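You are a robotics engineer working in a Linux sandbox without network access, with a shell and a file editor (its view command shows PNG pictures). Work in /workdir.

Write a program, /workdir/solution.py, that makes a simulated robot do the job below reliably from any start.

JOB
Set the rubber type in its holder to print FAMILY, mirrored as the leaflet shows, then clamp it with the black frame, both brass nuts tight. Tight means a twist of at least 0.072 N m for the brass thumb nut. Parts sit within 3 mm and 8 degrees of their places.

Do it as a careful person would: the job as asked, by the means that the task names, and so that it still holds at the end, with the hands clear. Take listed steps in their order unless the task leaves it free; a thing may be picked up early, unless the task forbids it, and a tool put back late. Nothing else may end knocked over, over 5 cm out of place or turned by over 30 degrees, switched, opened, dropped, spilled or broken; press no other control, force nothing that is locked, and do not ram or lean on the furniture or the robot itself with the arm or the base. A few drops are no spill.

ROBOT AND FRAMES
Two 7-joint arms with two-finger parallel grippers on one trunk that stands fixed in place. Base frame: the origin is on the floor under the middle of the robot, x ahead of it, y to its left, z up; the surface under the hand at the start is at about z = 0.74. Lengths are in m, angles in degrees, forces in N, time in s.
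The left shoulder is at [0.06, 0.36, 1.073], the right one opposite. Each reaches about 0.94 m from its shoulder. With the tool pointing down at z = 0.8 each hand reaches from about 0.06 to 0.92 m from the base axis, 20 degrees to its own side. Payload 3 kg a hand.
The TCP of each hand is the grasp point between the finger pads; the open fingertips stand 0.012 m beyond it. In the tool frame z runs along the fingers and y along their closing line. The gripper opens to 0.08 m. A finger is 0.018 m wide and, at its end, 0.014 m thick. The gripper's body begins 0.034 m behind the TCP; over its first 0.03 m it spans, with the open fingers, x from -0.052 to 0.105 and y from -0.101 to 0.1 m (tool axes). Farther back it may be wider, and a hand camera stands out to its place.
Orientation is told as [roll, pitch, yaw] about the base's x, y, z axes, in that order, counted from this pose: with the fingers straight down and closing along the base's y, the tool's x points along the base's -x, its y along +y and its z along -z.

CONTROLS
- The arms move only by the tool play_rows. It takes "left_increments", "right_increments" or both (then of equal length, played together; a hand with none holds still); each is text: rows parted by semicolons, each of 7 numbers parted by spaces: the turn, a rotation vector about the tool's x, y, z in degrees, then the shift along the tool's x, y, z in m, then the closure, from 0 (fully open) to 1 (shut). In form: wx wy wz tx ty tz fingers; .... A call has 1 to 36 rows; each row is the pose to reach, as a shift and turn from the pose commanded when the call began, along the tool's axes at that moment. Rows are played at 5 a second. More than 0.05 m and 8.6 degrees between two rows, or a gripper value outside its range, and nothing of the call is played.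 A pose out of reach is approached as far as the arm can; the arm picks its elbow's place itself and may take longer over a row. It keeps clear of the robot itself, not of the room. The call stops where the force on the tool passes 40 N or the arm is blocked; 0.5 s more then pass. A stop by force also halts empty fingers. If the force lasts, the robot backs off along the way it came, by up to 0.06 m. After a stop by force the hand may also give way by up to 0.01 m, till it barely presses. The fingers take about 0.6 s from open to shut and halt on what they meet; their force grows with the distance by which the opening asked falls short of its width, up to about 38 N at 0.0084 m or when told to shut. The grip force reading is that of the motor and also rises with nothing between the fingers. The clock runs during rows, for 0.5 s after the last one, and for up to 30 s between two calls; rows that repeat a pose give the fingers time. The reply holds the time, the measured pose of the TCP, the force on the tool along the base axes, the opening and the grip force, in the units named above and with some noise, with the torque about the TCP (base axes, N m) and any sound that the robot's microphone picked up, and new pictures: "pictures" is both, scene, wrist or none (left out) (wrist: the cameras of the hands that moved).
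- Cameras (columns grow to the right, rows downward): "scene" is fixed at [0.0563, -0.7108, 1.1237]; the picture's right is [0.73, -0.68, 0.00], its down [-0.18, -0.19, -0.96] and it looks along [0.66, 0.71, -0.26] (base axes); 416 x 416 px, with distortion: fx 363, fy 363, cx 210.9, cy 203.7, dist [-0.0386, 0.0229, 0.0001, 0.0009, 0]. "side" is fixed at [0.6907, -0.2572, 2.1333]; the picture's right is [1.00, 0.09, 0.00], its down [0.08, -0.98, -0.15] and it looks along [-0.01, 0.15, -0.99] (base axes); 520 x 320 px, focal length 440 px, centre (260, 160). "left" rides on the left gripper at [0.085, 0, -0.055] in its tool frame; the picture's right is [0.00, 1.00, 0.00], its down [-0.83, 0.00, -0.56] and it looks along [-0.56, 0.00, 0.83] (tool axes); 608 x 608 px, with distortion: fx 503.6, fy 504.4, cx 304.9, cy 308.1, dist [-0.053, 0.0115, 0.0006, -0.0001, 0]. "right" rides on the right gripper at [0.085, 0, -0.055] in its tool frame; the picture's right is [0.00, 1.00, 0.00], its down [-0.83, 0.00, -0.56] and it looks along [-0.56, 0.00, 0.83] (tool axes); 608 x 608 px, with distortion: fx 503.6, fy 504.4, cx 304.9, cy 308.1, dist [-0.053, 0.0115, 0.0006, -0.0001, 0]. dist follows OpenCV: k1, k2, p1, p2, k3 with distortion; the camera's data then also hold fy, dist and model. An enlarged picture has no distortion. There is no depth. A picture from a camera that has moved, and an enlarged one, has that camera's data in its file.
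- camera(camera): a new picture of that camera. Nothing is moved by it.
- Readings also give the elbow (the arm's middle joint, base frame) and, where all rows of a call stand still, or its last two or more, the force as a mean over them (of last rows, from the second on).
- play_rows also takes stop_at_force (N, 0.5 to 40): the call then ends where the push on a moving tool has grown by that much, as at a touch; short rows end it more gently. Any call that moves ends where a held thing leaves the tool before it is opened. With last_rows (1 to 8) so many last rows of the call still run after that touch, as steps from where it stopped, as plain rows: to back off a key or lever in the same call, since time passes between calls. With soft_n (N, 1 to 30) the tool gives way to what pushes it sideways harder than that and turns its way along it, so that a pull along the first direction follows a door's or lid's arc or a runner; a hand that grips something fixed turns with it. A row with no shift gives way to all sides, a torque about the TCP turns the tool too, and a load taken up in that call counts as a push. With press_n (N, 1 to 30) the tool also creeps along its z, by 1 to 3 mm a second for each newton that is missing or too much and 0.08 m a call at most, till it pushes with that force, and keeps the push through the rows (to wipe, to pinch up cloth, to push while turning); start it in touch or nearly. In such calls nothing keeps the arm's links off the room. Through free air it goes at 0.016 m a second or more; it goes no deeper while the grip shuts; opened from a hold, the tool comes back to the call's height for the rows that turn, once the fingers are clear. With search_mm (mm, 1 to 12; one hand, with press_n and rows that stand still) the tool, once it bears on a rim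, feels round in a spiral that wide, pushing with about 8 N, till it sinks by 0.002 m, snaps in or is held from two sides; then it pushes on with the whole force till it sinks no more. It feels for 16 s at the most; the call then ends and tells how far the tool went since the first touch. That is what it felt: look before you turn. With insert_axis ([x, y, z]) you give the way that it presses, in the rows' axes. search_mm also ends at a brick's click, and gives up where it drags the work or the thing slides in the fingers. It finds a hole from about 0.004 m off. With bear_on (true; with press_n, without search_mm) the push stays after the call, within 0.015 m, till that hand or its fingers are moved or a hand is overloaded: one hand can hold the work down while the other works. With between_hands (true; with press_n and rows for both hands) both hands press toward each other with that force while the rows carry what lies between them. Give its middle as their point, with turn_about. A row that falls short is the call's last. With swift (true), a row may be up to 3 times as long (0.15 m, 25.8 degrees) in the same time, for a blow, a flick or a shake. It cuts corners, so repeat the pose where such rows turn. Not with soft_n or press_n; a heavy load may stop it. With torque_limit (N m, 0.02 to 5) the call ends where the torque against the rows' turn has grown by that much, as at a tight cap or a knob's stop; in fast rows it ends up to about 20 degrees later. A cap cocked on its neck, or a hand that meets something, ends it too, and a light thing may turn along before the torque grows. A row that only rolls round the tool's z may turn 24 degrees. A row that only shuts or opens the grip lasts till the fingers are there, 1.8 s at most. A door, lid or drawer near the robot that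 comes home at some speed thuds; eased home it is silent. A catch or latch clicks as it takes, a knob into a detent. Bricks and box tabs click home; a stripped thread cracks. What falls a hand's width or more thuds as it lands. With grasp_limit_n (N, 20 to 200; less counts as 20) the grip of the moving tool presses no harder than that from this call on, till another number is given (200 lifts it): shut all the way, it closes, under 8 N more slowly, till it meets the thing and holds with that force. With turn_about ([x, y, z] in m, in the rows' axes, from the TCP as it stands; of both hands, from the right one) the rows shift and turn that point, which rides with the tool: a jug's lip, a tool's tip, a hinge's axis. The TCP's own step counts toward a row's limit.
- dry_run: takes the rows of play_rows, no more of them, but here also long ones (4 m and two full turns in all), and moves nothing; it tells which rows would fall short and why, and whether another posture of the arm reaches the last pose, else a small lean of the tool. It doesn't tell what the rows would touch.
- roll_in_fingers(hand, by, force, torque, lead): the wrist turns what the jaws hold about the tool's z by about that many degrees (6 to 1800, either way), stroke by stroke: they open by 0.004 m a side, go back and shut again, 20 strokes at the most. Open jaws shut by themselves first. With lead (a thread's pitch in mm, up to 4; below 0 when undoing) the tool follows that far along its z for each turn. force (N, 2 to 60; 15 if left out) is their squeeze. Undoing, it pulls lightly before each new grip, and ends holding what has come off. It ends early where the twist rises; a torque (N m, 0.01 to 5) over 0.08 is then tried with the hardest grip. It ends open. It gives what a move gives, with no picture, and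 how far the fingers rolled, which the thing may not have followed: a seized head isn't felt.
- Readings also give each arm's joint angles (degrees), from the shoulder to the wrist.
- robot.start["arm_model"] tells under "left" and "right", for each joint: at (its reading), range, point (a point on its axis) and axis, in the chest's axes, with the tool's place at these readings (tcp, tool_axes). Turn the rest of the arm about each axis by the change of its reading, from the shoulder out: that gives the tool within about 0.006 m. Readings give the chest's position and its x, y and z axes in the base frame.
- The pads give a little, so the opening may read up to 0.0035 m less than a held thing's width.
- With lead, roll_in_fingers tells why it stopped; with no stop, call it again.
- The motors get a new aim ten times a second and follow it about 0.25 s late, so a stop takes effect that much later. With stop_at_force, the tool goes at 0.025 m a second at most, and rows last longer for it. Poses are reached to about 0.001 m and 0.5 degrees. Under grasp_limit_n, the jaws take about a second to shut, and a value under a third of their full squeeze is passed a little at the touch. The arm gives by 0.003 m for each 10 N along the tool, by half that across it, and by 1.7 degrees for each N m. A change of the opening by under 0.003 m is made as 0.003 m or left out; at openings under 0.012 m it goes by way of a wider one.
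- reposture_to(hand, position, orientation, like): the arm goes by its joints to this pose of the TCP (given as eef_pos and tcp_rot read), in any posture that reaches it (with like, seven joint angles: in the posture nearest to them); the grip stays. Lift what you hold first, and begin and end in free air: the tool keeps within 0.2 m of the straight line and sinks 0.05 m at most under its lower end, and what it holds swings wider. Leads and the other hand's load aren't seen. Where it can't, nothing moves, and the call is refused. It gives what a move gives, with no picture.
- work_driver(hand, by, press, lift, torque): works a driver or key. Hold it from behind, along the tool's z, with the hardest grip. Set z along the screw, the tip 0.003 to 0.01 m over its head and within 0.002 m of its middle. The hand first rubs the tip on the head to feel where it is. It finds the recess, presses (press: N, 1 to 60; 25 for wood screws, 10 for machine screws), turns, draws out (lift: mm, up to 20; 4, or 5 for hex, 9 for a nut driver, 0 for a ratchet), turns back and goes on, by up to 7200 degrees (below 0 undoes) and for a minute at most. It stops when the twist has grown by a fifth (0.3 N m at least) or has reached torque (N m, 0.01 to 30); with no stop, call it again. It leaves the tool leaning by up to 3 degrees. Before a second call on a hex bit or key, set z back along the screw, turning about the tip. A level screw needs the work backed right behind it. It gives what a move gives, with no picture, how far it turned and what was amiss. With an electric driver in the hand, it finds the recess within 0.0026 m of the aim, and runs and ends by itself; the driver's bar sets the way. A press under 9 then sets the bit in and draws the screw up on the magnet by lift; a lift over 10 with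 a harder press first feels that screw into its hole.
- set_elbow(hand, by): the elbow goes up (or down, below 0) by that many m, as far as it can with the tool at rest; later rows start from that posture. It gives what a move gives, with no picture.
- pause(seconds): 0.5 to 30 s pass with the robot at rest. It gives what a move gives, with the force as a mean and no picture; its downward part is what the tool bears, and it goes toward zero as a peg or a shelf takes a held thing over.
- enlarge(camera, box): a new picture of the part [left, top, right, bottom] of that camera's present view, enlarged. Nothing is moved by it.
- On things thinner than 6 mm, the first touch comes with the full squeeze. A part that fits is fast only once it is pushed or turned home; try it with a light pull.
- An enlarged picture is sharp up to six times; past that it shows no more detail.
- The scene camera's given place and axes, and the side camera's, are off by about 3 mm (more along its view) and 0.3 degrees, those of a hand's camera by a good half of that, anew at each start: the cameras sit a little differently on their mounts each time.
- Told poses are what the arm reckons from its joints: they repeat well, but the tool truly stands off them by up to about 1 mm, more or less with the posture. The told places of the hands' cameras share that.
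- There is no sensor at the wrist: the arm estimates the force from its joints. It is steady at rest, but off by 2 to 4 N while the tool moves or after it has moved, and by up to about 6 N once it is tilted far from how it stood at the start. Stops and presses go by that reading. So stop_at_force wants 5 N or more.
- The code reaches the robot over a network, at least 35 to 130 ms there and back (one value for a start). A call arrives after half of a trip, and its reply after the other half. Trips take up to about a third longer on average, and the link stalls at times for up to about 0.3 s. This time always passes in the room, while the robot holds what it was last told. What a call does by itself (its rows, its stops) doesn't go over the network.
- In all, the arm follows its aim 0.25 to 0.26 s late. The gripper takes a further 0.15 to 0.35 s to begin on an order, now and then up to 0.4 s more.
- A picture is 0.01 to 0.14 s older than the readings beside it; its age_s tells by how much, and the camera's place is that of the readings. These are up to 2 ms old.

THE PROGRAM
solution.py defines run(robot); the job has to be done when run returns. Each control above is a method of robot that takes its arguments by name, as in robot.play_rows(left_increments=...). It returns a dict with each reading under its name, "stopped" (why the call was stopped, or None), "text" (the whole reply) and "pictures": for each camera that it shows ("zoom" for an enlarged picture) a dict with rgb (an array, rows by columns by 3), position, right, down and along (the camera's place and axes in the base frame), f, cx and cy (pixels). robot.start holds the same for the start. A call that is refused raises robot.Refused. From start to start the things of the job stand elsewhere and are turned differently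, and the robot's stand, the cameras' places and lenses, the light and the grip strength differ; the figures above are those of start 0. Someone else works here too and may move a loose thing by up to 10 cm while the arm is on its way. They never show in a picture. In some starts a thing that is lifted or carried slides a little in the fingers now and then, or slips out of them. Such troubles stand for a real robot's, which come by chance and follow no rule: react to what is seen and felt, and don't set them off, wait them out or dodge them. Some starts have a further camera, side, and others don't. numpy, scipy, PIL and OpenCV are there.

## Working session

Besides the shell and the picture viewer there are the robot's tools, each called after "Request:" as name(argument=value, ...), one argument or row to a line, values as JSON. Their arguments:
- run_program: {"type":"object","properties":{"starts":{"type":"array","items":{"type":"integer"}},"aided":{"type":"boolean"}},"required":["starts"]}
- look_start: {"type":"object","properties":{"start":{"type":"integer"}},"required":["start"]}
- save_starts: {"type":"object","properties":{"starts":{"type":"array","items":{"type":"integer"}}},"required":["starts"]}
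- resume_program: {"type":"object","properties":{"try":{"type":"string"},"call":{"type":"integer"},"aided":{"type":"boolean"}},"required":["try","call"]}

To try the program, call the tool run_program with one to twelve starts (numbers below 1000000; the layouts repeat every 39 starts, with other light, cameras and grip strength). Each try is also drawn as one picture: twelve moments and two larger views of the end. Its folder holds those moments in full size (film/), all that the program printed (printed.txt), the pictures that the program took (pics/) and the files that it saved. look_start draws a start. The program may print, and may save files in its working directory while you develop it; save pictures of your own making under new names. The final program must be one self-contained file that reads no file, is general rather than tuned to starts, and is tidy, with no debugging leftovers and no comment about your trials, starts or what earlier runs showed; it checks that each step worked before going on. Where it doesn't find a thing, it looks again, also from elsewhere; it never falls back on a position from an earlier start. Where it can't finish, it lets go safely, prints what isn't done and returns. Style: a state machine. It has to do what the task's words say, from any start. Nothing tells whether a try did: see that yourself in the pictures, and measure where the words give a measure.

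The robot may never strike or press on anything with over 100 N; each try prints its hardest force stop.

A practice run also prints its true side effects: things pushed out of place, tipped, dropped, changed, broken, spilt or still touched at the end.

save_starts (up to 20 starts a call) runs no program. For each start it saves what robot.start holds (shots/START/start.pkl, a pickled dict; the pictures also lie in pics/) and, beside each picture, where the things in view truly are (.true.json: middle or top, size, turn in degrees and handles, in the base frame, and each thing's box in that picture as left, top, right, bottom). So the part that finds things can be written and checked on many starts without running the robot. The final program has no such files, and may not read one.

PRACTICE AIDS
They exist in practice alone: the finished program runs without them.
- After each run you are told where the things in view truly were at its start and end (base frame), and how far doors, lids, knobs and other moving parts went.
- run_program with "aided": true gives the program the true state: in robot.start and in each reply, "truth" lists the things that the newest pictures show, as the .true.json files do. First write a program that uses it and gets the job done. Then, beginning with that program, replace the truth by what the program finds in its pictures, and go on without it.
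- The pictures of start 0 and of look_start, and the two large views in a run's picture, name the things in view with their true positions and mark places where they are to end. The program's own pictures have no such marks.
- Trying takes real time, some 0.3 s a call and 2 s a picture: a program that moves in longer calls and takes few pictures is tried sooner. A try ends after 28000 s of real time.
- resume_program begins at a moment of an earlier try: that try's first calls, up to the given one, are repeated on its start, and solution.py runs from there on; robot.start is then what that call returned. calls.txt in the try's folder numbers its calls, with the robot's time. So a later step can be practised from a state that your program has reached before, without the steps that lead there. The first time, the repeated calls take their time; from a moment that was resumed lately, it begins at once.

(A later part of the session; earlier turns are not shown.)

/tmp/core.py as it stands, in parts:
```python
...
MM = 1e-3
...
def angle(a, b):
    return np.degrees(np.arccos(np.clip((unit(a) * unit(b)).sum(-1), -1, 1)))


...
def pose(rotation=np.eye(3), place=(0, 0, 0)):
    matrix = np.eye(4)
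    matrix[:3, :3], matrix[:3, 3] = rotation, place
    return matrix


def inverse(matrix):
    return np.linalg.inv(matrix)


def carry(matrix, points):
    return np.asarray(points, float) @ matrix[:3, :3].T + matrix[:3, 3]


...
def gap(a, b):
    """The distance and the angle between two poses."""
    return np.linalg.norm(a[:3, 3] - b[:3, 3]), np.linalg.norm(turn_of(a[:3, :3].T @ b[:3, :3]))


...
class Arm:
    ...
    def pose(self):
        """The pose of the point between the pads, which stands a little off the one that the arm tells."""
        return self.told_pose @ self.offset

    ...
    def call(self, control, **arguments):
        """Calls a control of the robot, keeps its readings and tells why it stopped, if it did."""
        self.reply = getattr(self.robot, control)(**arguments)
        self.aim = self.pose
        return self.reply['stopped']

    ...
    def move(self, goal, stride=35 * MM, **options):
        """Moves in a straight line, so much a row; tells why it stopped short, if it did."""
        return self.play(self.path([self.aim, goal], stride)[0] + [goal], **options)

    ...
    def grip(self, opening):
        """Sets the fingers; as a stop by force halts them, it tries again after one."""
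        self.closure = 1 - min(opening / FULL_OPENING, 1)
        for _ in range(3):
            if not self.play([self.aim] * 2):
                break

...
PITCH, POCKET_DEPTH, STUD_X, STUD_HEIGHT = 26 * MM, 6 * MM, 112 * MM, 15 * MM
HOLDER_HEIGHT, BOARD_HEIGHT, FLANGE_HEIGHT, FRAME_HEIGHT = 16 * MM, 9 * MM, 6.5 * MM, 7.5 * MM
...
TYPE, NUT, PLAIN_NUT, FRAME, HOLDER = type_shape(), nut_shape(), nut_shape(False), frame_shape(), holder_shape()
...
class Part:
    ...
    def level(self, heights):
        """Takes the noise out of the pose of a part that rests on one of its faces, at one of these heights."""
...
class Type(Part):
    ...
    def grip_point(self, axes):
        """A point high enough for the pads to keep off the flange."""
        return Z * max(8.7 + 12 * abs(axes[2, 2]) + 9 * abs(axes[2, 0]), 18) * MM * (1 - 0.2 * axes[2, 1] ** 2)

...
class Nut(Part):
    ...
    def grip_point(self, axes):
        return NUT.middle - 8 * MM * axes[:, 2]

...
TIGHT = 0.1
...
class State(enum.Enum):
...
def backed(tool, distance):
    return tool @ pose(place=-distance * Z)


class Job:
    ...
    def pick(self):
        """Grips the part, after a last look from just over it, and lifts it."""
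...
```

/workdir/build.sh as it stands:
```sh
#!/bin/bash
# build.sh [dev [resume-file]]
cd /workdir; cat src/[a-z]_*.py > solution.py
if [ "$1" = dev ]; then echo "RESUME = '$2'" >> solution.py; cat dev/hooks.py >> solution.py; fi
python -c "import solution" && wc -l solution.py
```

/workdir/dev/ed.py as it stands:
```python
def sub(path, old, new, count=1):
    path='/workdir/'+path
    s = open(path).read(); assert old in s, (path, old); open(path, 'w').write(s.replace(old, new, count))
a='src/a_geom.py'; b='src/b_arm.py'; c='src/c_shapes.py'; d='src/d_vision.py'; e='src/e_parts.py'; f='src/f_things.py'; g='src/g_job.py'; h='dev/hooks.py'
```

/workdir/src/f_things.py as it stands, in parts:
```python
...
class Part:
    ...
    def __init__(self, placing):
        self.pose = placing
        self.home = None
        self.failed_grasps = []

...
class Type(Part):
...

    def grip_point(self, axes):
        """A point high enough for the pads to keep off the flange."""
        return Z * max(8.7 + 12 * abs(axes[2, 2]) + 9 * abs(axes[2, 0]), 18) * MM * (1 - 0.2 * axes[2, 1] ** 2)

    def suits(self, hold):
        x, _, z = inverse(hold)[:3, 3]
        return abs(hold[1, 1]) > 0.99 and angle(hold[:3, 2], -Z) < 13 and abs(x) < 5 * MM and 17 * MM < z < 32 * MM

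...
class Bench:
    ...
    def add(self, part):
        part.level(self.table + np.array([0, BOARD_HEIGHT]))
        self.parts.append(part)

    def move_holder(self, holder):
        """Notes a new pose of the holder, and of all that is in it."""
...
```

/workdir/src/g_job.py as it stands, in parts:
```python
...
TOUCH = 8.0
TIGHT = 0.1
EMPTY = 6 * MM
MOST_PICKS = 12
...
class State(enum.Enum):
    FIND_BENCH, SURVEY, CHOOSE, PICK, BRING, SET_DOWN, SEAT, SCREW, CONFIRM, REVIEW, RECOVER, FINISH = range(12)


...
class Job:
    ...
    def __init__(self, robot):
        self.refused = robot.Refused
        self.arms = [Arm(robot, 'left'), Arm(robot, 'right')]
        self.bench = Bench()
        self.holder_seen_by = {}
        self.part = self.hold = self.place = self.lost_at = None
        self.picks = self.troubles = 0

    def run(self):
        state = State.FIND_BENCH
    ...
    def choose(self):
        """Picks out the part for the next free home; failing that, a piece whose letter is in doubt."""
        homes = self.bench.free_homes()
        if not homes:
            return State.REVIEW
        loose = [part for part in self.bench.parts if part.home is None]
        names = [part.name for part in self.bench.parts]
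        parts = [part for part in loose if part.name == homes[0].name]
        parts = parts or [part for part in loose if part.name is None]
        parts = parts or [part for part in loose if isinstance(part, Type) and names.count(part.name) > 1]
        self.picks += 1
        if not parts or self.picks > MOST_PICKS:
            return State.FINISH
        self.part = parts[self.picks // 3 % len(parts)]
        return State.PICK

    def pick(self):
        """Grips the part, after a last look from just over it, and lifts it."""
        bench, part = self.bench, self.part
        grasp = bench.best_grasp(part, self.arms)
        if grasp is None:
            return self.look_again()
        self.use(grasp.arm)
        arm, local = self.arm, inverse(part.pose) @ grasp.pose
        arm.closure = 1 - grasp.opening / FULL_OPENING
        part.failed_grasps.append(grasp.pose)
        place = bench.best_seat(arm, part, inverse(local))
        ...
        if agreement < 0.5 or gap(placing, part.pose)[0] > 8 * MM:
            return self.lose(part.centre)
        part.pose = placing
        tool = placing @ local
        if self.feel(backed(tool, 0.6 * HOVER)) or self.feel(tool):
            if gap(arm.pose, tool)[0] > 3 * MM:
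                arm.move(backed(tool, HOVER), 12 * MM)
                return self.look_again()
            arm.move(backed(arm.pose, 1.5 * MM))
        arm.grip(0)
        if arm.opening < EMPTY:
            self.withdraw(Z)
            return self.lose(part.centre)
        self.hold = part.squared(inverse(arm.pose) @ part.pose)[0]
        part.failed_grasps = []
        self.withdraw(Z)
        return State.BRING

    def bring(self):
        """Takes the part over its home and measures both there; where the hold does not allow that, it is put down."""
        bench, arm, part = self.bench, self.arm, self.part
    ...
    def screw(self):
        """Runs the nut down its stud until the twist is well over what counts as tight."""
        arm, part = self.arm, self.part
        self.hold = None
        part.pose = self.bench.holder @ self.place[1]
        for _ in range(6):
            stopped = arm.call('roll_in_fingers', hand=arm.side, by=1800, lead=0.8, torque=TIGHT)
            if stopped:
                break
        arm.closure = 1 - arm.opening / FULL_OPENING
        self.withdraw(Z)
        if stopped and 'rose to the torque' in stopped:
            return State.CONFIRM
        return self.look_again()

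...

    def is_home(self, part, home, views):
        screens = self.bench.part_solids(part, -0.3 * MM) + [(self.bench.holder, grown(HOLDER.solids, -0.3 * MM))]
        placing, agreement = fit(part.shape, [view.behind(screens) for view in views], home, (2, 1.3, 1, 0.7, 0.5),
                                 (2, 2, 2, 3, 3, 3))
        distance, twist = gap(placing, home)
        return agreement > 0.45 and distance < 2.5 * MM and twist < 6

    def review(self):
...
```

Request:
resume_program(
  try="017_start2",
  call=282,
  aided=true,
)

```text
start 2: the program ran to its end; ended at 916 s after 25 calls; force stops 0; side effects: none; picture: runs/019_start2/film.png
truly, at the start (base frame, m): rubber type f middle [0.784, 0.164, 0.756], turned -166.0 degrees; rubber type a middle [0.593, -0.236, 0.765], turned -171.0 degrees; rubber type m middle [0.62, 0.317, 0.765], turned -115.0 degrees; rubber type i middle [0.788, -0.135, 0.756], turned 133.0 degrees; rubber type l middle [0.752, 0.358, 0.756], turned 61.0 degrees; rubber type y middle [0.697, -0.143, 0.765], turned 41.0 degrees; black clamp frame middle [0.705, 0.146, 0.753], turned 98.0 degrees; brass thumb nut middle [0.619, 0.205, 0.754], turned 32.0 degrees; brass thumb nut middle [0.714, -0.227, 0.754], turned 24.0 degrees; metal type holder middle [0.615, 0.03, 0.764], turned -90.0 degrees; rubber type board middle [0.64, 0.03, 0.748], turned -90.0 degrees; word stamp leaflet middle [0.917, 0.077, 0.873], turned -90.0 degrees; foam sticker p middle [0.668, -0.473, 0.754], turned -90.0 degrees; foam sticker r middle [0.746, -0.473, 0.754], turned -90.0 degrees; foam sticker f middle [0.59, -0.473, 0.754], turned -90.0 degrees; foam sticker c middle [0.668, -0.539, 0.754], turned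 -90.0 degrees
truly, at the end (base frame, m): rubber type f middle [0.614, -0.036, 0.774], turned -90.0 degrees; rubber type a middle [0.614, -0.011, 0.774], turned -90.0 degrees; rubber type m middle [0.614, 0.016, 0.774], turned -90.0 degrees; rubber type i middle [0.614, 0.042, 0.774], turned -90.0 degrees; rubber type l middle [0.614, 0.068, 0.775], turned -90.0 degrees; rubber type y middle [0.614, 0.094, 0.775], turned -90.0 degrees; black clamp frame middle [0.614, 0.028, 0.769], turned 90.0 degrees; brass thumb nut middle [0.619, 0.205, 0.754], turned 39.0 degrees; brass thumb nut middle [0.614, -0.083, 0.778], turned 116.0 degrees; metal type holder middle [0.614, 0.029, 0.764], turned -90.0 degrees; rubber type board middle [0.64, 0.029, 0.748], turned -90.0 degrees; word stamp leaflet middle [0.917, 0.077, 0.873], turned -90.0 degrees; foam sticker f middle [0.59, -0.473, 0.754], turned -90.0 degrees; foam sticker p middle [0.668, -0.473, 0.754], turned -90.0 degrees; foam sticker r middle [0.746, -0.473, 0.754], turned -90.0 degrees
[([0.615, -0.082, 0.778], 135.0)]
0.06 e to the torque asked for 1.0 None 802.5 [0.6159, -0.0814, 0.7862] [([0.615, -0.082, 0.778], 133.0)]
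0.072 e to the torque asked for 0.0 None 814.3 [0.616, -0.0814, 0.7861] [([0.615, -0.082, 0.778], 132.0)]
0.1 e to the torque asked for 0.0 None 826.1 [0.6161, -0.0813, 0.7861] [([0.615, -0.082, 0.778], 132.0)]
0.1 e to the torque asked for 0.0 None 837.9 [0.6162, -0.0813, 0.7862] [([0.615, -0.082, 0.778], 132.0)]
0.13 e to the torque asked for 2.0 None 849.9 [0.6166, -0.0814, 0.7862] [([0.615, -0.082, 0.778], 129.0)]
0.16 e to the torque asked for 2.0 None 861.9 [0.617, -0.0816, 0.7862] [([0.615, -0.082, 0.778], 121.0)]
0.2 e to the torque asked for 2.0 None 873.8 [0.6168, -0.0817, 0.7862] [([0.615, -0.082, 0.778], 119.0)]
0.25 e to the torque asked for 2.0 None 885.8 [0.6166, -0.0818, 0.7861] [([0.614, -0.082, 0.778], 117.0)]
0.32 None 90.0 None 894.3 [0.6144, -0.0847, 0.7862] [([0.614, -0.082, 0.778], 116.0)]
0.45 None 90.0 None 915.8 [0.6133, -0.0824, 0.787] [([0.614, -0.083, 0.778], 116.0)]
```

```bash
cd /workdir/dev && python - <<'E'
from ed import *
sub(g, "TIGHT = 0.1\n", "TWISTS = (0.16, 0.16, 0.16, 0.16, 0.11)\nLEAD = 0.8\n")
sub(g, "FIND_BENCH, SURVEY, CHOOSE, PICK, BRING, SET_DOWN, SEAT, SCREW, CONFIRM, REVIEW, RECOVER, FINISH = range(12)",
 "(FIND_BENCH, SURVEY, CHOOSE, REACH, LIFT, BRING, SET_DOWN, SEAT, SCREW, CONFIRM, RECHECK, REVIEW, RECOVER,\n     FINISH) = range(14)")
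sub(g, '''        if not homes:
            return State.REVIEW
''', '''        if not homes:
            return State.REVIEW if self.rechecked else State.RECHECK
''')
sub(g, "        return State.PICK\n", "        return State.REACH\n")
sub(g, '''    def pick(self):
        """Grips the part, after a last look from just over it, and lifts it."""
''', '''    def reach(self):
        """Sets the open fingers round the part, after a last look from just over it."""
''')
sub(g, '''            arm.move(backed(arm.pose, 1.5 * MM))
        arm.grip(0)
''', '''            arm.move(backed(arm.pose, 1.5 * MM))
        return State.SCREW if part.home else State.LIFT

    def lift(self):
        """Grips the part and lifts it; a nut that sits wrongly on a stud is unscrewed first."""
        arm, part = self.arm, self.part
        for _ in range(4 if part.threaded else 0):
            if arm.call('roll_in_fingers', hand=arm.side, by=-1800, lead=-LEAD):
                part.pose, part.threaded = pose(place=arm.pose[:3, 3] - 14 * MM * Z), False
                break
        arm.grip(0)
''')
sub(g, '''        for _ in range(6):
            stopped = arm.call('roll_in_fingers', hand=arm.side, by=1800, lead=0.8, torque=TIGHT)
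''', '''        for torque in TWISTS:
            stopped = arm.call('roll_in_fingers', hand=arm.side, by=1800, lead=LEAD, torque=torque)
''')
sub(g, '''        part.pose = self.bench.holder @ self.place[1]
        for torque''', '''        part.pose, part.threaded = self.bench.holder @ self.place[1], True
        for torque''')
sub(g, '''    def is_home(''', '''    def recheck(self):
        """Goes back to the first nut, in case tightening the second has eased it."""
        self.rechecked = True
        self.part = next(part for part in self.bench.parts if isinstance(part, Nut) and part is not self.part)
        self.place = self.part.home, self.part.home.pose
        return State.REACH

    def is_home(''')
sub(g, "        self.picks = self.troubles = 0\n", "        self.picks = self.troubles = 0\n        self.rechecked = False\n")
sub(g, '''                                 (2, 2, 2, 3, 3, 3))
        distance, twist = gap(placing, home)
        return agreement > 0.45 and distance < 2.5 * MM and twist < 6
''', '''                                 (1.5, 1.5, 1.5 if len(views) == 1 else 0.3, 1.5, 1.5, 3))
        distance, twist = gap(placing, home)
        return agreement > 0.45 and distance < 2.7 * MM and twist < 7
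''')
sub(f, "        self.home = None\n", "        self.home, self.threaded = None, False\n")
sub(f, '''    def grip_point(self, axes):
        return NUT.middle - 8 * MM * axes[:, 2]
''', '''    def grip_point(self, axes):
        return NUT.middle - 8 * MM * axes[:, 2]

    def grasps(self):
        """On a stud it is only gripped from straight above."""
        return [(tool, opening) for tool, opening in super().grasps() if not self.threaded or angle(tool[:3, 2], -Z) < 1]
''')
sub(f, '''        part.level(self.table + np.array([0, BOARD_HEIGHT]))
''', '''        part.level(self.table + np.array([0, BOARD_HEIGHT]))
        x, y, z = carry(inverse(self.holder), part.centre)
        part.threaded = isinstance(part, Nut) and math.hypot(abs(x) - STUD_X, y) < 4 * MM and z > 0
''')
E
cd ..; ./build.sh dev
```

```text
1647 solution.py
```

Request:
run_program(
  starts=[1,22,3,25],
)

```text
start 1: the program ran to its end; ended at 551 s after 241 calls; force stops 1, the hardest at 40 N; side effects: none; picture: runs/020_start1/film.png
truly, at the start (base frame, m): rubber type f middle [0.757, 0.251, 0.765], turned 174.0 degrees; rubber type a middle [0.584, -0.233, 0.765], turned 70.0 degrees; rubber type m middle [0.533, 0.234, 0.765], turned -3.0 degrees; rubber type i middle [0.798, 0.12, 0.751], turned -18.0 degrees; rubber type l middle [0.584, 0.26, 0.765], turned -135.0 degrees; rubber type y middle [0.801, 0.081, 0.751], turned -3.0 degrees; black clamp frame middle [0.72, 0.03, 0.753], turned -90.0 degrees; brass thumb nut middle [0.792, 0.18, 0.745], turned 20.0 degrees; brass thumb nut middle [0.679, -0.208, 0.754], turned -155.0 degrees; metal type holder middle [0.615, 0.03, 0.764], turned -90.0 degrees; rubber type board middle [0.64, 0.03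, 0.748], turned -90.0 degrees
truly, at the end (base frame, m): rubber type f middle [0.616, -0.035, 0.775], turned -90.0 degrees; rubber type a middle [0.615, -0.009, 0.775], turned -90.0 degrees; rubber type m middle [0.616, 0.017, 0.775], turned -90.0 degrees; rubber type i middle [0.798, 0.12, 0.751], turned -18.0 degrees; rubber type l middle [0.584, 0.26, 0.765], turned -135.0 degrees; rubber type y middle [0.801, 0.081, 0.751], turned -3.0 degrees; black clamp frame middle [0.72, 0.03, 0.753], turned -90.0 degrees; brass thumb nut middle [0.792, 0.18, 0.745], turned 20.0 degrees; brass thumb nut middle [0.679, -0.208, 0.754], turned -155.0 degrees; foam sticker o middle [0.59, -0.605, 0.754], turned -90.0 degrees; foam sticker n middle [0.668, -0.605, 0.754], turned -90.0 degrees; red foam heart middle [0.587, -0.539, 0.754], turned -90.0 degrees; foam sticker c middle [0.668, -0.539, 0.754], turned -90.0 degrees; blue foam flower middle [0.746, -0.605, 0.755], turned -90.0 degrees; foam sticker f middle [0.59, -0.473, 0.754], turned -90.0 degrees; foam sticker p middle [0.668, -0.473, 0.754], turned -90.0 degrees
2 call212 cpu91
  grasp None [0.8018,0.0807,0.7513] tilt90 yaw-25 -> None
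   best identify v[64, 65] q0.43 at [0.7971,0.0723,0.7343]
   best identify v[64, 65] q0.91 at [0.8016,0.0806,0.7498]
   fit identify TYPE v[64, 65] q0.91 d[0.,0.,0.] r[0.,0.,0.]
  add None [0.8016,0.0806,0.7513] tilt90 yaw-15
== choose t491 call216 cpu96
== reach t491 call216 cpu96
  grasp None [0.7989,0.1189,0.7513] tilt90 yaw16 -> None
   best identify v[66, 67] q0.48 at [0.8103,0.1343,0.7591]
   best identify v[66, 67] q0.91 at [0.7989,0.1188,0.7505]
   fit identify TYPE v[66, 67] q0.91 d[0.,0.,0.] r[-0.1,0.,-0.1]
  add None [0.7989,0.1187,0.7513] tilt90 yaw-20
== choose t500 call220 cpu101
== reach t500 call220 cpu101
  grasp None [0.8016,0.0806,0.7513] tilt90 yaw-15 -> None
   best identify v[68, 69] q0.49 at [0.8013,0.0707,0.728]
   best identify v[68, 69] q0.92 at [0.8015,0.0805,0.7494]
   fit identify TYPE v[68, 69] q0.92 d[0.,0.,0.] r[0.,0.,0.]
  add None [0.8015,0.0805,0.7513] tilt90 yaw-36
== choose t509 call224 cpu105
== reach t509 call224 cpu105
  grasp None [0.8015,0.0805,0.7513] tilt90 yaw-36 -> None
   best identify v[70, 71] q0.46 at [0.7949,0.0749,0.733]
   best identify v[70, 71] q0.92 at [0.8015,0.0806,0.7496]
   fit identify TYPE v[70, 71] q0.92 d[0.,0.,0.] r[0.,0.,0.]
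  add None [0.8015,0.0806,0.7513] tilt90 yaw-34
== choose t517 call228 cpu110
== reach t517 call228 cpu110
  grasp None [0.8015,0.0806,0.7513] tilt90 yaw-34 -> None
   best identify v[72, 73] q0.47 at [0.7957,0.073,0.7366]
   best identify v[72, 73] q0.92 at [0.8015,0.0806,0.7497]
   fit identify TYPE v[72, 73] q0.92 d[0.,0.,0.] r[0.,0.,0.]
  add None [0.8015,0.0806,0.7513] tilt90 yaw-37
== choose t526 call232 cpu115
== reach t526 call232 cpu115
  grasp None [0.8015,0.0806,0.7513] tilt90 yaw-37 -> None
   best identify v[74, 75] q0.51 at [0.7958,0.0929,0.7687]
   best identify v[74, 75] q0.92 at [0.8015,0.0804,0.7497]
   fit identify TYPE v[74, 75] q0.92 d[0.,0.,0.] r[0.,0.,0.]
  add None [0.8015,0.0804,0.7513] tilt90 yaw-24
== choose t535 call236 cpu119
== reach t535 call236 cpu119
  grasp None [0.7989,0.1187,0.7513] tilt90 yaw-20 -> None
   best identify v[76, 77] q0.43 at [0.8085,0.1334,0.7615]
   best identify v[76, 77] q0.90 at [0.799,0.1187,0.7498]
   fit identify TYPE v[76, 77] q0.90 d[0.1,0.,-0.1] r[0.2,-0.1,0.2]
  add None [0.7991,0.1187,0.7513] tilt90 yaw41
== choose t543 call240 cpu124
== finish t543 call240 cpu124
Not in place: I, L, Y, frame, nut, nut.
end t 551.4 views 77 troubles 0

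start 22: the program ran to its end; ended at 888 s after 275 calls; force stops 0; side effects: none; picture: runs/020_start22/film.png
truly, at the start (base frame, m): rubber type f middle [0.805, 0.207, 0.765], turned 92.0 degrees; rubber type a middle [0.736, -0.269, 0.765], turned 104.0 degrees; rubber type m middle [0.713, 0.264, 0.765], turned 97.0 degrees; rubber type i middle [0.827, -0.237, 0.765], turned -119.0 degrees; rubber type l middle [0.644, 0.227, 0.765], turned -173.0 degrees; rubber type y middle [0.815, -0.184, 0.765], turned 74.0 degrees; black clamp frame middle [0.82, -0.02, 0.753], turned -90.0 degrees; brass thumb nut middle [0.857, 0.154, 0.754], turned 142.0 degrees; brass thumb nut middle [0.651, -0.073, 0.754], turned 64.0 degrees; metal type holder middle [0.715, -0.02, 0.764], turned -90.0 degrees; rubber type board middle [0.74, -0.02, 0.748], turned -90.0 degrees
truly, at the end (base frame, m): rubber type f middle [0.715, -0.085, 0.774], turned -90.0 degrees; rubber type a middle [0.715, -0.059, 0.774], turned -90.0 degrees; rubber type m middle [0.715, -0.033, 0.774], turned -90.0 degrees; rubber type i middle [0.715, -0.007, 0.774], turned -90.0 degrees; rubber type l middle [0.715, 0.019, 0.774], turned -90.0 degrees; rubber type y middle [0.716, 0.044, 0.774], turned -90.0 degrees; black clamp frame middle [0.715, -0.021, 0.769], turned 90.0 degrees; brass thumb nut middle [0.715, -0.132, 0.778], turned 17.0 degrees; brass thumb nut middle [0.716, 0.092, 0.778], turned -99.0 degrees; foam sticker o middle [0.69, -0.655, 0.754], turned -90.0 degrees; red foam heart middle [0.687, -0.589, 0.754], turned -90.0 degrees; foam sticker f middle [0.69, -0.523, 0.754], turned -90.0 degrees; foam sticker n middle [0.768, -0.655, 0.754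], turned -90.0 degrees; foam sticker c middle [0.768, -0.589, 0.754], turned -90.0 degrees; foam sticker p middle [0.768, -0.523, 0.754], turned -90.0 degrees; blue foam flower middle [0.846, -0.655, 0.755], turned -90.0 degrees
e err[0.,0.,0.4] rot[0.15,-0.21,-0.19] F[1.9, -0.6, 1.1]
   feel False err[0.4,-0.2,1.9] rot[0.15,-0.21,-0.19] F[0.2, -1.1, 4.9]
== screw t693 call258 cpu68
   call roll_in_fingers  -> None 1030.0 [0.7173,-0.1314,0.7911] open 0.0341 F [1.5, -0.1, -1.9] T [0.0, 0.14, -0.01]
   call roll_in_fingers  -> None 900.0 [0.7166,-0.1314,0.7887] open 0.0319 F [1.5, 0.1, -0.3] T [-0.05, 0.24, -0.1]
   call roll_in_fingers  -> the twist at the wrist rose to the torque asked for 223.0 [0.7138,-0.1324,0.7878] open 0.0319 F [0.3, 0.5, -1.8] T [-0.08, 0.07, -0.01]
== confirm t853 call262 cpu68
   fit measure_holder CLAMPED v[66] q0.78 d[1.1,-1.2,0.1] r[0.,0.,0.1]
   fit measure_holder STUDS v[66] q0.00 d[0.,0.,0.] r[0.,0.,0.]
   fit is_home NUT v[66] q0.84 d[-0.2,0.5,0.] r[1.1,-0.1,0.1]
nut is in its place.
== choose t853 call263 cpu68
== recheck t853 call263 cpu68
== reach t853 call263 cpu68
  grasp nut [0.713,0.0922,0.7794] tilt0 yaw-30 -> right c7.6 [0.713,0.0922,0.7874] y90 p0 r0 w31
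   fit reach NUT v[67] q0.94 d[0.4,-0.1,-0.1] r[0.,0.,-0.1]
   feel False err[0.8,0.3,0.2] rot[0.05,-0.09,0.] F[2.4, 0.4, -0.7]
   feel False err[0.2,0.1,0.3] rot[0.05,-0.09,0.] F[2.2, 0.7, 0.2]
== screw t860 call267 cpu68
   call roll_in_fingers  -> the twist at the wrist rose to the torque asked for 39.0 [0.7144,0.0921,0.7875] open 0.0341 F [1.8, 0.2, 0.7] T [-0.06, 0.19, 0.02]
== confirm t876 call269 cpu68
   fit measure_holder CLAMPED v[68] q0.73 d[1.1,0.8,-1.] r[0.,0.,-0.1]
   fit measure_holder STUDS v[68] q0.00 d[0.,0.,0.] r[0.,0.,0.]
   fit is_home NUT v[68] q0.84 d[0.5,0.6,-0.3] r[0.8,0.2,-0.1]
nut is in its place.
== choose t876 call270 cpu69
== review t876 call270 cpu69
   fit measure_holder CLAMPED v[69, 70] q0.68 d[0.,0.4,-0.4] r[0.,0.,-0.1]
   fit measure_holder STUDS v[69, 70] q0.00 d[0.,0.,0.] r[0.,0.,0.]
   fit is_home FRAME v[69, 70] q0.89 d[0.,-0.3,0.] r[0.2,0.6,0.1]
   fit is_home M v[69, 70] q0.71 d[-0.1,0.6,0.1] r[1.,-0.4,-0.2]
   fit is_home Y v[69, 70] q0.68 d[0.5,0.1,0.1] r[0.5,-0.3,-0.1]
   fit is_home I v[69, 70] q0.66 d[0.,0.1,0.1] r[0.,-0.1,-0.2]
   fit is_home A v[69, 70] q0.70 d[-0.2,-0.2,0.1] r[-2.1,-0.6,-1.1]
   fit is_home F v[69, 70] q0.69 d[-0.3,-0.1,0.] r[-0.7,-0.8,-0.7]
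   fit is_home L v[69, 70] q0.67 d[0.2,0.5,0.1] r[1.1,-0.4,0.8]
   fit is_home NUT v[69, 70] q0.84 d[-0.7,0.4,0.] r[-0.5,-0.9,-0.3]
   fit is_home NUT v[69, 70] q0.82 d[0.7,0.3,0.] r[1.1,-1.3,0.5]
== finish t882 call274 cpu69
The type is set and clamped.
end t 887.5 views 70 troubles 0

start 3: the program ran to its end; ended at 1029 s after 351 calls; force stops 0; side effects: none; picture: runs/020_start3/film.png
truly, at the start (base frame, m): rubber type f middle [0.787, 0.107, 0.756], turned 26.0 degrees; rubber type a middle [0.541, -0.282, 0.765], turned -179.0 degrees; rubber type m middle [0.697, 0.215, 0.751], turned 85.0 degrees; rubber type i middle [0.787, -0.224, 0.751], turned -144.0 degrees; rubber type l middle [0.598, 0.178, 0.765], turned -96.0 degrees; rubber type y middle [0.705, -0.34, 0.765], turned -111.0 degrees; black clamp frame middle [0.72, -0.12, 0.753], turned -90.0 degrees; brass thumb nut middle [0.748, 0.031, 0.754], turned -99.0 degrees; brass thumb nut middle [0.776, -0.395, 0.75], turned 87.0 degrees; metal type holder middle [0.615, -0.12, 0.764], turned -90.0 degrees; rubber type board middle [0.64, -0.12, 0.748], turned -90.0 degrees; foam sticker f middle [0.59, -0.623, 0.754], turned -90.0 degrees; word stamp leaflet middle [0.915, -0.12, 0.873], turned -90.0 degrees; foam sticker p middle [0.668, -0.623, 0.754], turned -90.0 degrees
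truly, at the end (base frame, m): rubber type f middle [0.614, -0.185, 0.774], turned -90.0 degrees; rubber type a middle [0.614, -0.16, 0.774], turned -90.0 degrees; rubber type m middle [0.614, -0.134, 0.774], turned -90.0 degrees; rubber type i middle [0.614, -0.108, 0.774], turned 90.0 degrees; rubber type l middle [0.614, -0.082, 0.774], turned -90.0 degrees; rubber type y middle [0.614, -0.056, 0.774], turned -90.0 degrees; black clamp frame middle [0.615, -0.121, 0.769], turned -90.0 degrees; brass thumb nut middle [0.615, -0.009, 0.778], turned -159.0 degrees; brass thumb nut middle [0.614, -0.233, 0.778], turned -136.0 degrees; foam sticker f middle [0.59, -0.623, 0.754], turned -90.0 degrees; red foam heart middle [0.587, -0.689, 0.754], turned -90.0 degrees; foam sticker p middle [0.668, -0.623, 0.754], turned -90.0 degrees; foam sticker c middle [0.668, -0.689, 0.754], turned -90.0 degrees; foam sticker o middle [0.59, -0.755, 0.754], turned -90.0 degrees; foam sticker n middle [0.668, -0.755, 0.754], turned -90.0 degrees; foam sticker r middle [0.746, -0.623, 0.754], turned -90.0 degrees
ot[-0.12,0.26,0.] F[0.1, -0.7, 1.1]
   feel True err[0.3,-0.3,1.9] rot[-0.12,0.26,0.] F[-0.7, -1.2, 0.3]
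== screw t842 call334 cpu93
   call roll_in_fingers  -> None 1020.0 [0.6134,-0.2331,0.7903] open 0.034 F [-0.9, 0.4, -0.9] T [0.02, -0.23, 0.02]
   call roll_in_fingers  -> None 900.0 [0.6125,-0.234,0.7892] open 0.0321 F [-1.0, 0.0, -0.9] T [-0.07, -0.17, 0.01]
   call roll_in_fingers  -> the twist at the wrist rose to the torque asked for 249.0 [0.6157,-0.2331,0.7888] open 0.0321 F [-1.4, 0.2, 0.2] T [-0.14, -0.3, 0.16]
== confirm t999 call338 cpu93
   fit measure_holder CLAMPED v[88] q0.85 d[0.4,-1.9,-0.5] r[0.,0.,-0.1]
   fit measure_holder STUDS v[88] q0.00 d[0.,0.,0.] r[0.,0.,0.]
   fit is_home NUT v[88] q0.93 d[0.,0.5,-0.1] r[0.2,-1.3,-0.7]
nut is in its place.
== choose t999 call339 cpu93
== recheck t999 call339 cpu93
== reach t999 call339 cpu93
  grasp nut [0.6151,-0.0103,0.7789] tilt0 yaw-30 -> right c7.5 [0.6151,-0.0103,0.7869] y90 p0 r0 w31
   fit reach NUT v[89] q0.92 d[0.4,0.7,-0.1] r[0.,0.,-0.1]
   feel False err[0.4,-0.1,-0.1] rot[-0.3,-0.01,-0.01] F[-1.5, -0.6, -0.4]
   feel False err[0.5,0.1,0.3] rot[-0.3,-0.01,-0.01] F[-1.4, -0.3, 0.3]
== screw t1005 call343 cpu94
   call roll_in_fingers  -> the twist at the wrist rose to the torque asked for 2.0 [0.6157,-0.0094,0.7874] open 0.0321 F [-0.2, -0.8, 0.1] T [0.15, -0.03, 0.12]
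== confirm t1018 call345 cpu94
   fit measure_holder CLAMPED v[90] q0.77 d[0.7,-0.2,0.2] r[0.,0.,-0.1]
   fit measure_holder STUDS v[90] q0.00 d[0.,0.,0.] r[0.,0.,0.]
   fit is_home NUT v[90] q0.91 d[0.,0.,0.2] r[0.,0.1,0.1]
nut is in its place.
== choose t1018 call346 cpu94
== review t1018 call346 cpu94
   fit measure_holder CLAMPED v[91, 92] q0.76 d[0.1,1.1,-0.6] r[0.,0.,0.]
   fit measure_holder STUDS v[91, 92] q0.00 d[0.,0.,0.] r[0.,0.,0.]
   fit is_home FRAME v[91, 92] q0.93 d[0.,-0.3,0.] r[0.1,0.8,0.]
   fit is_home F v[91, 92] q0.69 d[-0.2,0.3,0.] r[-0.8,-0.5,-0.4]
   fit is_home Y v[91, 92] q0.68 d[0.,0.2,0.1] r[0.4,-0.3,0.5]
   fit is_home A v[91, 92] q0.70 d[-0.3,-0.3,0.1] r[-1.6,-0.4,-0.9]
   fit is_home NUT v[91, 92] q0.82 d[0.4,0.2,0.] r[1.,-1.2,0.4]
   fit is_home L v[91, 92] q0.67 d[-0.1,-0.1,0.1] r[-0.3,-0.2,0.8]
   fit is_home M v[91, 92] q0.67 d[-0.2,0.1,0.1] r[-0.1,-0.2,-0.8]
   fit is_home I v[91, 92] q0.68 d[-0.2,-0.2,0.1] r[-0.6,0.,-0.1]
   fit is_home NUT v[91, 92] q0.81 d[-0.2,0.4,0.] r[-0.7,-1.5,-0.4]
== finish t1024 call350 cpu94
The type is set and clamped.
end t 1028.5 views 92 troubles 1

start 25: the program ran to its end; ended at 912 s after 306 calls; force stops 0; side effects: none; picture: runs/020_start25/film.png
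truly, at the start (base frame, m): rubber type f middle [0.804, 0.248, 0.751], turned 145.0 degrees; rubber type a middle [0.783, -0.222, 0.756], turned 1.0 degrees; rubber type m middle [0.561, 0.351, 0.761], turned -7.0 degrees; rubber type i middle [0.783, -0.086, 0.76], turned 91.0 degrees; rubber type l middle [0.596, 0.269, 0.765], turned -87.0 degrees; rubber type y middle [0.681, -0.158, 0.765], turned -144.0 degrees; black clamp frame middle [0.72, 0.03, 0.753], turned -90.0 degrees; brass thumb nut middle [0.658, 0.207, 0.754], turned 116.0 degrees; brass thumb nut middle [0.758, -0.289, 0.75], turned -163.0 degrees; metal type holder middle [0.615, 0.03, 0.764], turned -90.0 degrees; rubber type board middle [0.64, 0.03, 0.748], turned -90.0 degrees
truly, at the end (base frame, m): rubber type f middle [0.615, -0.035, 0.774], turned -90.0 degrees; rubber type a middle [0.615, -0.01, 0.774], turned -90.0 degrees; rubber type m middle [0.615, 0.016, 0.774], turned -90.0 degrees; rubber type i middle [0.615, 0.042, 0.774], turned -90.0 degrees; rubber type l middle [0.615, 0.068, 0.774], turned -90.0 degrees; rubber type y middle [0.616, 0.094, 0.774], turned -90.0 degrees; black clamp frame middle [0.614, 0.03, 0.769], turned -90.0 degrees; brass thumb nut middle [0.616, 0.142, 0.778], turned 175.0 degrees; brass thumb nut middle [0.614, -0.082, 0.778], turned 118.0 degrees; foam sticker o middle [0.59, -0.605, 0.754], turned -90.0 degrees; foam sticker n middle [0.668, -0.605, 0.754], turned -90.0 degrees; red foam heart middle [0.587, -0.539, 0.754], turned -90.0 degrees; foam sticker c middle [0.668, -0.539, 0.754], turned -90.0 degrees; foam sticker f middle [0.59, -0.473, 0.754], turned -90.0 degrees; blue foam flower middle [0.746, -0.605, 0.755], turned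 -90.0 degrees; foam sticker p middle [0.668, -0.473, 0.754], turned -90.0 degrees
 commanded pose is now the measured one  [0.617,-0.0778,0.79] open 0.0199 F [-0.6, -0.5, 0.8] T [0.13, -0.13, -0.14]
== screw t729 call289 cpu79
   call roll_in_fingers  -> None 1030.0 [0.6162,-0.0823,0.7874] open 0.0319 F [-2.5, 0.4, 1.3] T [0.07, -0.24, -0.15]
   call roll_in_fingers  -> None 1080.0 [0.616,-0.0824,0.7868] open 0.0319 F [-0.1, 0.6, 1.1] T [-0.08, -0.02, -0.1]
   call roll_in_fingers  -> the twist at the wrist rose to the torque asked for 64.0 [0.6147,-0.0793,0.7871] open 0.0319 F [-1.7, 0.0, -0.2] T [-0.07, -0.17, -0.2]
== confirm t881 call293 cpu79
   fit measure_holder CLAMPED v[74] q0.69 d[-0.8,0.1,-0.4] r[0.,0.,-0.2]
   fit measure_holder STUDS v[74] q0.00 d[0.,0.,0.] r[0.,0.,0.]
   fit is_home NUT v[74] q0.92 d[0.9,-0.9,-0.4] r[-0.1,-1.2,-0.5]
nut is in its place.
== choose t881 call294 cpu79
== recheck t881 call294 cpu79
== reach t881 call294 cpu79
  grasp nut [0.6144,0.1453,0.7797] tilt0 yaw-30 -> right c7.5 [0.6144,0.1453,0.7877] y70 p0 r0 w31
   fit reach NUT v[75] q0.93 d[0.8,-1.2,0.] r[0.,0.,0.1]
   feel False err[0.2,0.1,0.2] rot[-0.29,0.05,-0.39] F[-2.8, 1.0, 0.4]
   feel False err[0.4,-0.2,0.2] rot[-0.29,0.05,-0.39] F[-2.6, 0.0, 0.0]
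== screw t888 call298 cpu80
   call roll_in_fingers  -> the twist at the wrist rose to the torque asked for 2.0 [0.615,0.1448,0.7878] open 0.0319 F [-1.3, 0.1, 0.0] T [0.02, -0.18, -0.17]
== confirm t901 call300 cpu80
   fit measure_holder CLAMPED v[76] q0.40 d[1.,-0.1,0.] r[0.,0.,0.2]
   fit measure_holder STUDS v[76] q0.00 d[0.,0.,0.] r[0.,0.,0.]
   fit is_home NUT v[76] q0.89 d[1.5,-0.7,-0.3] r[0.5,-0.5,0.5]
nut is in its place.
== choose t901 call301 cpu80
== review t901 call301 cpu80
   fit measure_holder CLAMPED v[77, 78] q0.77 d[1.,-0.3,-0.3] r[0.,0.,-0.4]
   fit measure_holder STUDS v[77, 78] q0.00 d[0.,0.,0.] r[0.,0.,0.]
   fit is_home FRAME v[77, 78] q0.94 d[0.,0.,-0.1] r[0.,-0.2,0.]
   fit is_home M v[77, 78] q0.72 d[0.8,-1.,0.] r[0.1,-0.2,0.1]
   fit is_home NUT v[77, 78] q0.85 d[0.6,-0.9,0.] r[0.3,-0.9,0.2]
   fit is_home NUT v[77, 78] q0.87 d[0.5,-0.2,0.] r[-0.2,-0.9,-0.1]
   fit is_home Y v[77, 78] q0.72 d[0.9,-0.9,0.] r[0.5,-0.1,0.4]
   fit is_home A v[77, 78] q0.75 d[0.7,-1.1,0.1] r[-1.2,-0.2,-0.7]
   fit is_home F v[77, 78] q0.73 d[0.8,-0.8,0.1] r[-0.4,-0.6,-0.2]
   fit is_home I v[77, 78] q0.72 d[0.8,-1.2,0.1] r[-0.1,0.,0.4]
   fit is_home L v[77, 78] q0.74 d[0.8,-0.8,0.1] r[1.,-0.5,0.9]
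== finish t906 call305 cpu80
The type is set and clamped.
end t 911.7 views 78 troubles 0
```

```bash
cd /workdir; cat > dev/sum.sh <<'E'
#!/bin/bash
# short digest of a try's printout
grep -E "^(  grasp|  add|  setdown|   call|[A-Z_]+:|Not |The |Traceback|end t|.* does not|  hold False|   feel True|== (survey|recover|set_down))" "$1/printed.txt" | sed -E 's/stopped in row [0-9]+ \((left|right) hand\): //; s/; the commanded pose is now the measured one//; s/the twist at the wrist rose to the torque asked for/TIGHT/; s/it sank and bears again, or is held from two sides/SANK/; s/ T \[.*//; s/ rot\[[^]]*\]//' | cut -c1-${2:-150}
E
chmod +x dev/sum.sh; dev/sum.sh runs/020_start22; echo; dev/sum.sh runs/020_start1 | head -50
```

```text
   call reposture_to  -> None  [0.5802,-0.6381,0.9308] open 0.0801 F [0.9, -1.4, 0.7]
   call reposture_to  -> None  [0.5806,0.6411,0.9303] open 0.0801 F [0.2, -1.2, 0.2]
== survey t20 call10 cpu5
  add frame [0.8217,-0.0189,0.7534] tilt0 yaw90
  add M [0.7141,0.2648,0.7652] tilt0 yaw97
  add Y [0.8141,-0.182,0.7652] tilt0 yaw74
  add I [0.8263,-0.235,0.7652] tilt0 yaw61
  add nut [0.8597,0.1546,0.7518] tilt0 yaw-78
  add A [0.7349,-0.2671,0.7652] tilt0 yaw105
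  add nut [0.6502,-0.0712,0.7551] tilt0 yaw-108
  add F [0.8061,0.2077,0.7652] tilt0 yaw92
  add L [0.6453,0.2276,0.7652] tilt0 yaw-173
  grasp F [0.8061,0.2077,0.7652] tilt0 yaw92 -> left c0.1 [0.8061,0.2077,0.7704] y90 p0 r0 w37
   feel True err[0.7,-0.3,7.4] F[-0.4, 0.0, 0.7]
   call play_rows search -> SANK  [0.7161,-0.0846,0.78] open 0.024 F [-1.8, -0.2, 2.5]
  grasp A [0.7349,-0.2671,0.7652] tilt0 yaw105 -> right c0.3 [0.7349,-0.2671,0.7704] y-75 p0 r0 w36
   feel True err[0.7,-0.8,6.8] F[1.2, -0.2, 2.2]
   call play_rows search -> SANK  [0.7138,-0.0594,0.7806] open 0.024 F [0.7, 0.0, 3.5]
  grasp M [0.7141,0.2648,0.7652] tilt0 yaw97 -> left c0.4 [0.7141,0.2648,0.772] y97 p12 r0 w36
   feel True err[-0.5,-0.2,6.2] F[-0.6, -0.6, 0.8]
   call play_rows search -> SANK  [0.7141,-0.0313,0.7819] open 0.024 F [2.9, -2.8, -1.0]
  grasp I [0.8263,-0.235,0.7652] tilt0 yaw61 -> right c0.3 [0.8263,-0.235,0.7704] y61 p0 r0 w36
   feel True err[0.4,-0.7,5.5] F[0.9, 0.7, 1.3]
   call play_rows search -> SANK  [0.7125,-0.0065,0.7798] open 0.024 F [1.9, -0.6, 0.3]
  grasp L [0.6453,0.2276,0.7652] tilt0 yaw-173 -> left c0.3 [0.6453,0.2276,0.7704] y-173 p0 r0 w36
   feel True err[0.4,0.1,7.5] F[0.5, -0.5, -0.6]
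   call play_rows search -> SANK  [0.7147,0.0208,0.7813] open 0.024 F [0.8, -0.5, 1.7]
  grasp Y [0.8141,-0.182,0.7652] tilt0 yaw74 -> right c0.8 [0.8141,-0.182,0.772] y-100 p12 r0 w38
   feel True err[0.5,0.,6.8] F[3.9, -1.5, 1.5]
   call play_rows search -> SANK  [0.7136,0.0425,0.7809] open 0.024 F [2.1, 0.6, 0.7]
  grasp frame [0.8217,-0.0189,0.7534] tilt0 yaw90 -> right c5.0 [0.82,-0.1205,0.7644] y-180 p10 r0 w60
== set_down t374 call168 cpu57
  setdown [0.5418,0.0927,0.7557] y-0 p10 r0 tilt 0
  setdown [0.5428,0.0927,0.7581] y-0 p14 r0 tilt 1
  grasp frame [0.5395,-0.0083,0.7444] tilt0 yaw-90 -> right c0.0 [0.5397,-0.0483,0.754] y90 p0 r-0 w60
   feel True err[0.8,0.3,15.6] F[1.8, 0.3, -0.3]
   call play_rows search -> SANK  [0.7137,-0.0581,0.7797] open 0.0451 F [2.2, 0.6, 0.4]
  grasp nut [0.8597,0.1546,0.7518] tilt0 yaw-78 -> left c12.3 [0.8585,0.155,0.7647] y-18 p-9 r0 w31
== set_down t436 call199 cpu61
  setdown [0.5401,-0.0075,0.7592] y-120 p-9 r0 tilt 0
  setdown [0.5392,-0.009,0.7591] y-30 p-10 r0 tilt 0
  add nut [0.5387,-0.0066,0.7461] tilt0 yaw-4
  grasp nut [0.6502,-0.0712,0.7551] tilt0 yaw-108 -> left c0.0 [0.6502,-0.0712,0.7631] y177 p0 r0 w31
== set_down t478 call218 cpu64
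  setdown [0.5367,-0.0774,0.7545] y-30 p-2 r0 tilt 0
  setdown [0.5358,-0.0769,0.7553] y-30 p-1 r0 tilt 0
  add nut [0.5391,-0.0771,0.7461] tilt0 yaw-121
  grasp nut [0.5391,-0.0771,0.7461] tilt0 yaw-121 -> left c0.0 [0.5391,-0.0771,0.7541] y-91 p0 r0 w31
   feel True err[0.4,-0.3,2.6] F[1.1, -0.5, 0.3]
   call roll_in_fingers  -> None 1110.0 [0.7143,0.0929,0.7888] open 0.033 F [1.1, -0.1, -0.4]
   call roll_in_fingers  -> None 900.0 [0.7144,0.093,0.7866] open 0.0319 F [1.0, -1.2, 0.2]
   call roll_in_fingers  -> TIGHT 143.0 [0.7136,0.092,0.7866] open 0.0319 F [0.7, 0.2, -0.5]
  grasp nut [0.5387,-0.0066,0.7461] tilt0 yaw-4 -> right c0.3 [0.5387,-0.0066,0.7541] y130 p0 r0 w31
   call roll_in_fingers  -> None 1030.0 [0.7173,-0.1314,0.7911] open 0.0341 F [1.5, -0.1, -1.9]
   call roll_in_fingers  -> None 900.0 [0.7166,-0.1314,0.7887] open 0.0319 F [1.5, 0.1, -0.3]
   call roll_in_fingers  -> TIGHT 223.0 [0.7138,-0.1324,0.7878] open 0.0319 F [0.3, 0.5, -1.8]
  grasp nut [0.713,0.0922,0.7794] tilt0 yaw-30 -> right c7.6 [0.713,0.0922,0.7874] y90 p0 r0 w31
   call roll_in_fingers  -> TIGHT 39.0 [0.7144,0.0921,0.7875] open 0.0341 F [1.8, 0.2, 0.7]
The type is set and clamped.
end t 887.5 views 70 troubles 0

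   call reposture_to  -> None  [0.5802,-0.6375,0.9302] open 0.08 F [0.1, -0.1, -0.9]
   call reposture_to  -> None  [0.5817,0.6387,0.9287] open 0.08 F [-0.4, 0.0, -0.1]
== survey t21 call10 cpu6
  add frame [0.721,0.0295,0.7531] tilt0 yaw90
  add M [0.5341,0.2333,0.7649] tilt0 yaw-3
  add None [0.8016,0.0805,0.7513] tilt90 yaw-7
  add A [0.5834,-0.2309,0.7649] tilt0 yaw69
  add nut [0.6797,-0.206,0.7548] tilt0 yaw3
  add nut [0.7938,0.1796,0.7428] tilt0 yaw-11
  add L [0.5837,0.2596,0.7649] tilt0 yaw-135
  add F [0.758,0.2504,0.7649] tilt0 yaw174
  add None [0.7994,0.1188,0.7513] tilt90 yaw37
  grasp F [0.758,0.2504,0.7649] tilt0 yaw174 -> left c0.1 [0.758,0.2504,0.7717] y174 p12 r0 w36
== set_down t156 call67 cpu50
  setdown [0.439,0.0189,0.7645] y-90 p13 r0 tilt 0
  setdown [0.439,0.0192,0.7648] y-90 p13 r0 tilt 0
  add F [0.4412,0.0178,0.7559] tilt0 yaw-90
  grasp F [0.4412,0.0178,0.7559] tilt0 yaw-90 -> left c0.0 [0.4412,0.0178,0.7611] y-90 p0 r0 w36
   feel True err[-0.1,-0.2,6.8] F[1.3, 0.0, 0.0]
   call play_rows search -> None  [0.6121,-0.0293,0.7845] open 0.024 F [2.9, 2.4, 7.4]
== set_down t213 call91 cpu55
  setdown [0.4389,0.0173,0.7612] y-90 p3 r0 tilt 0
  setdown [0.4389,0.0173,0.7612] y-90 p3 r0 tilt 0
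  add F [0.44,0.0167,0.7559] tilt0 yaw-93
  grasp F [0.44,0.0167,0.7559] tilt0 yaw-93 -> left c0.0 [0.44,0.0167,0.7611] y-93 p0 r0 w36
   call play_rows  -> the force on the tool passed its limit at 40 N (the readings are from after the stop)  [0.4403,0.0187,0.7608] open 0.0238 F [0.3
   feel True err[-0.3,-0.7,6.5] F[0.3, 0.6, 0.9]
   call play_rows search -> None  [0.612,-0.0304,0.786] open 0.0234 F [3.1, 1.3, 7.7]
   feel True err[0.,-0.1,7.1] F[0.4, 0.0, 0.2]
   call play_rows search -> None  [0.6147,-0.0284,0.786] open 0.0234 F [-2.9, -3.3, 8.7]
== set_down t297 call124 cpu61
  setdown [0.439,0.0175,0.7627] y-90 p3 r0 tilt 0
  setdown [0.439,0.0175,0.7626] y-90 p3 r0 tilt 0
  add F [0.4412,0.0174,0.7559] tilt0 yaw-87
  grasp F [0.4412,0.0174,0.7559] tilt0 yaw-87 -> left c0.0 [0.4412,0.0174,0.7611] y-87 p0 r0 w36
   feel True err[-0.4,-0.5,6.7] F[0.1, 0.4, 2.0]
   call play_rows search -> None  [0.6157,-0.0308,0.788] open 0.0233 F [-7.8, 6.4, 11.0]
   feel True err[0.,-0.4,6.7] F[1.3, -0.4, 1.1]
   call play_rows search -> SANK  [0.6152,-0.0354,0.7828] open 0.0233 F [0.8, 0.3, 1.3]
  grasp A [0.5834,-0.2309,0.7649] tilt0 yaw69 -> right c0.4 [0.5834,-0.2309,0.7717] y69 p12 r0 w36
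  grasp M [0.5341,0.2333,0.7649] tilt0 yaw-3 -> right c0.0 [0.5341,0.2333,0.7701] y177 p0 r0 w36
   feel True err[0.,-0.1,6.] F[-0.2, -1.3, 0.4]
   call play_rows search -> SANK  [0.6139,0.018,0.7797] open 0.024 F [1.1, -1.2, 0.4]
  grasp None [0.8016,0.0805,0.7513] tilt90 yaw-7 -> None
  add None [0.8018,0.0807,0.7513] tilt90 yaw-25
  grasp None [0.7994,0.1188,0.7513] tilt90 yaw37 -> None
  add None [0.7991,0.1187,0.7513] tilt90 yaw67
  grasp None [0.7991,0.1187,0.7513] tilt90 yaw67 -> None
  add None [0.799,0.1188,0.7513] tilt90 yaw32
  grasp None [0.799,0.1188,0.7513] tilt90 yaw32 -> None
```

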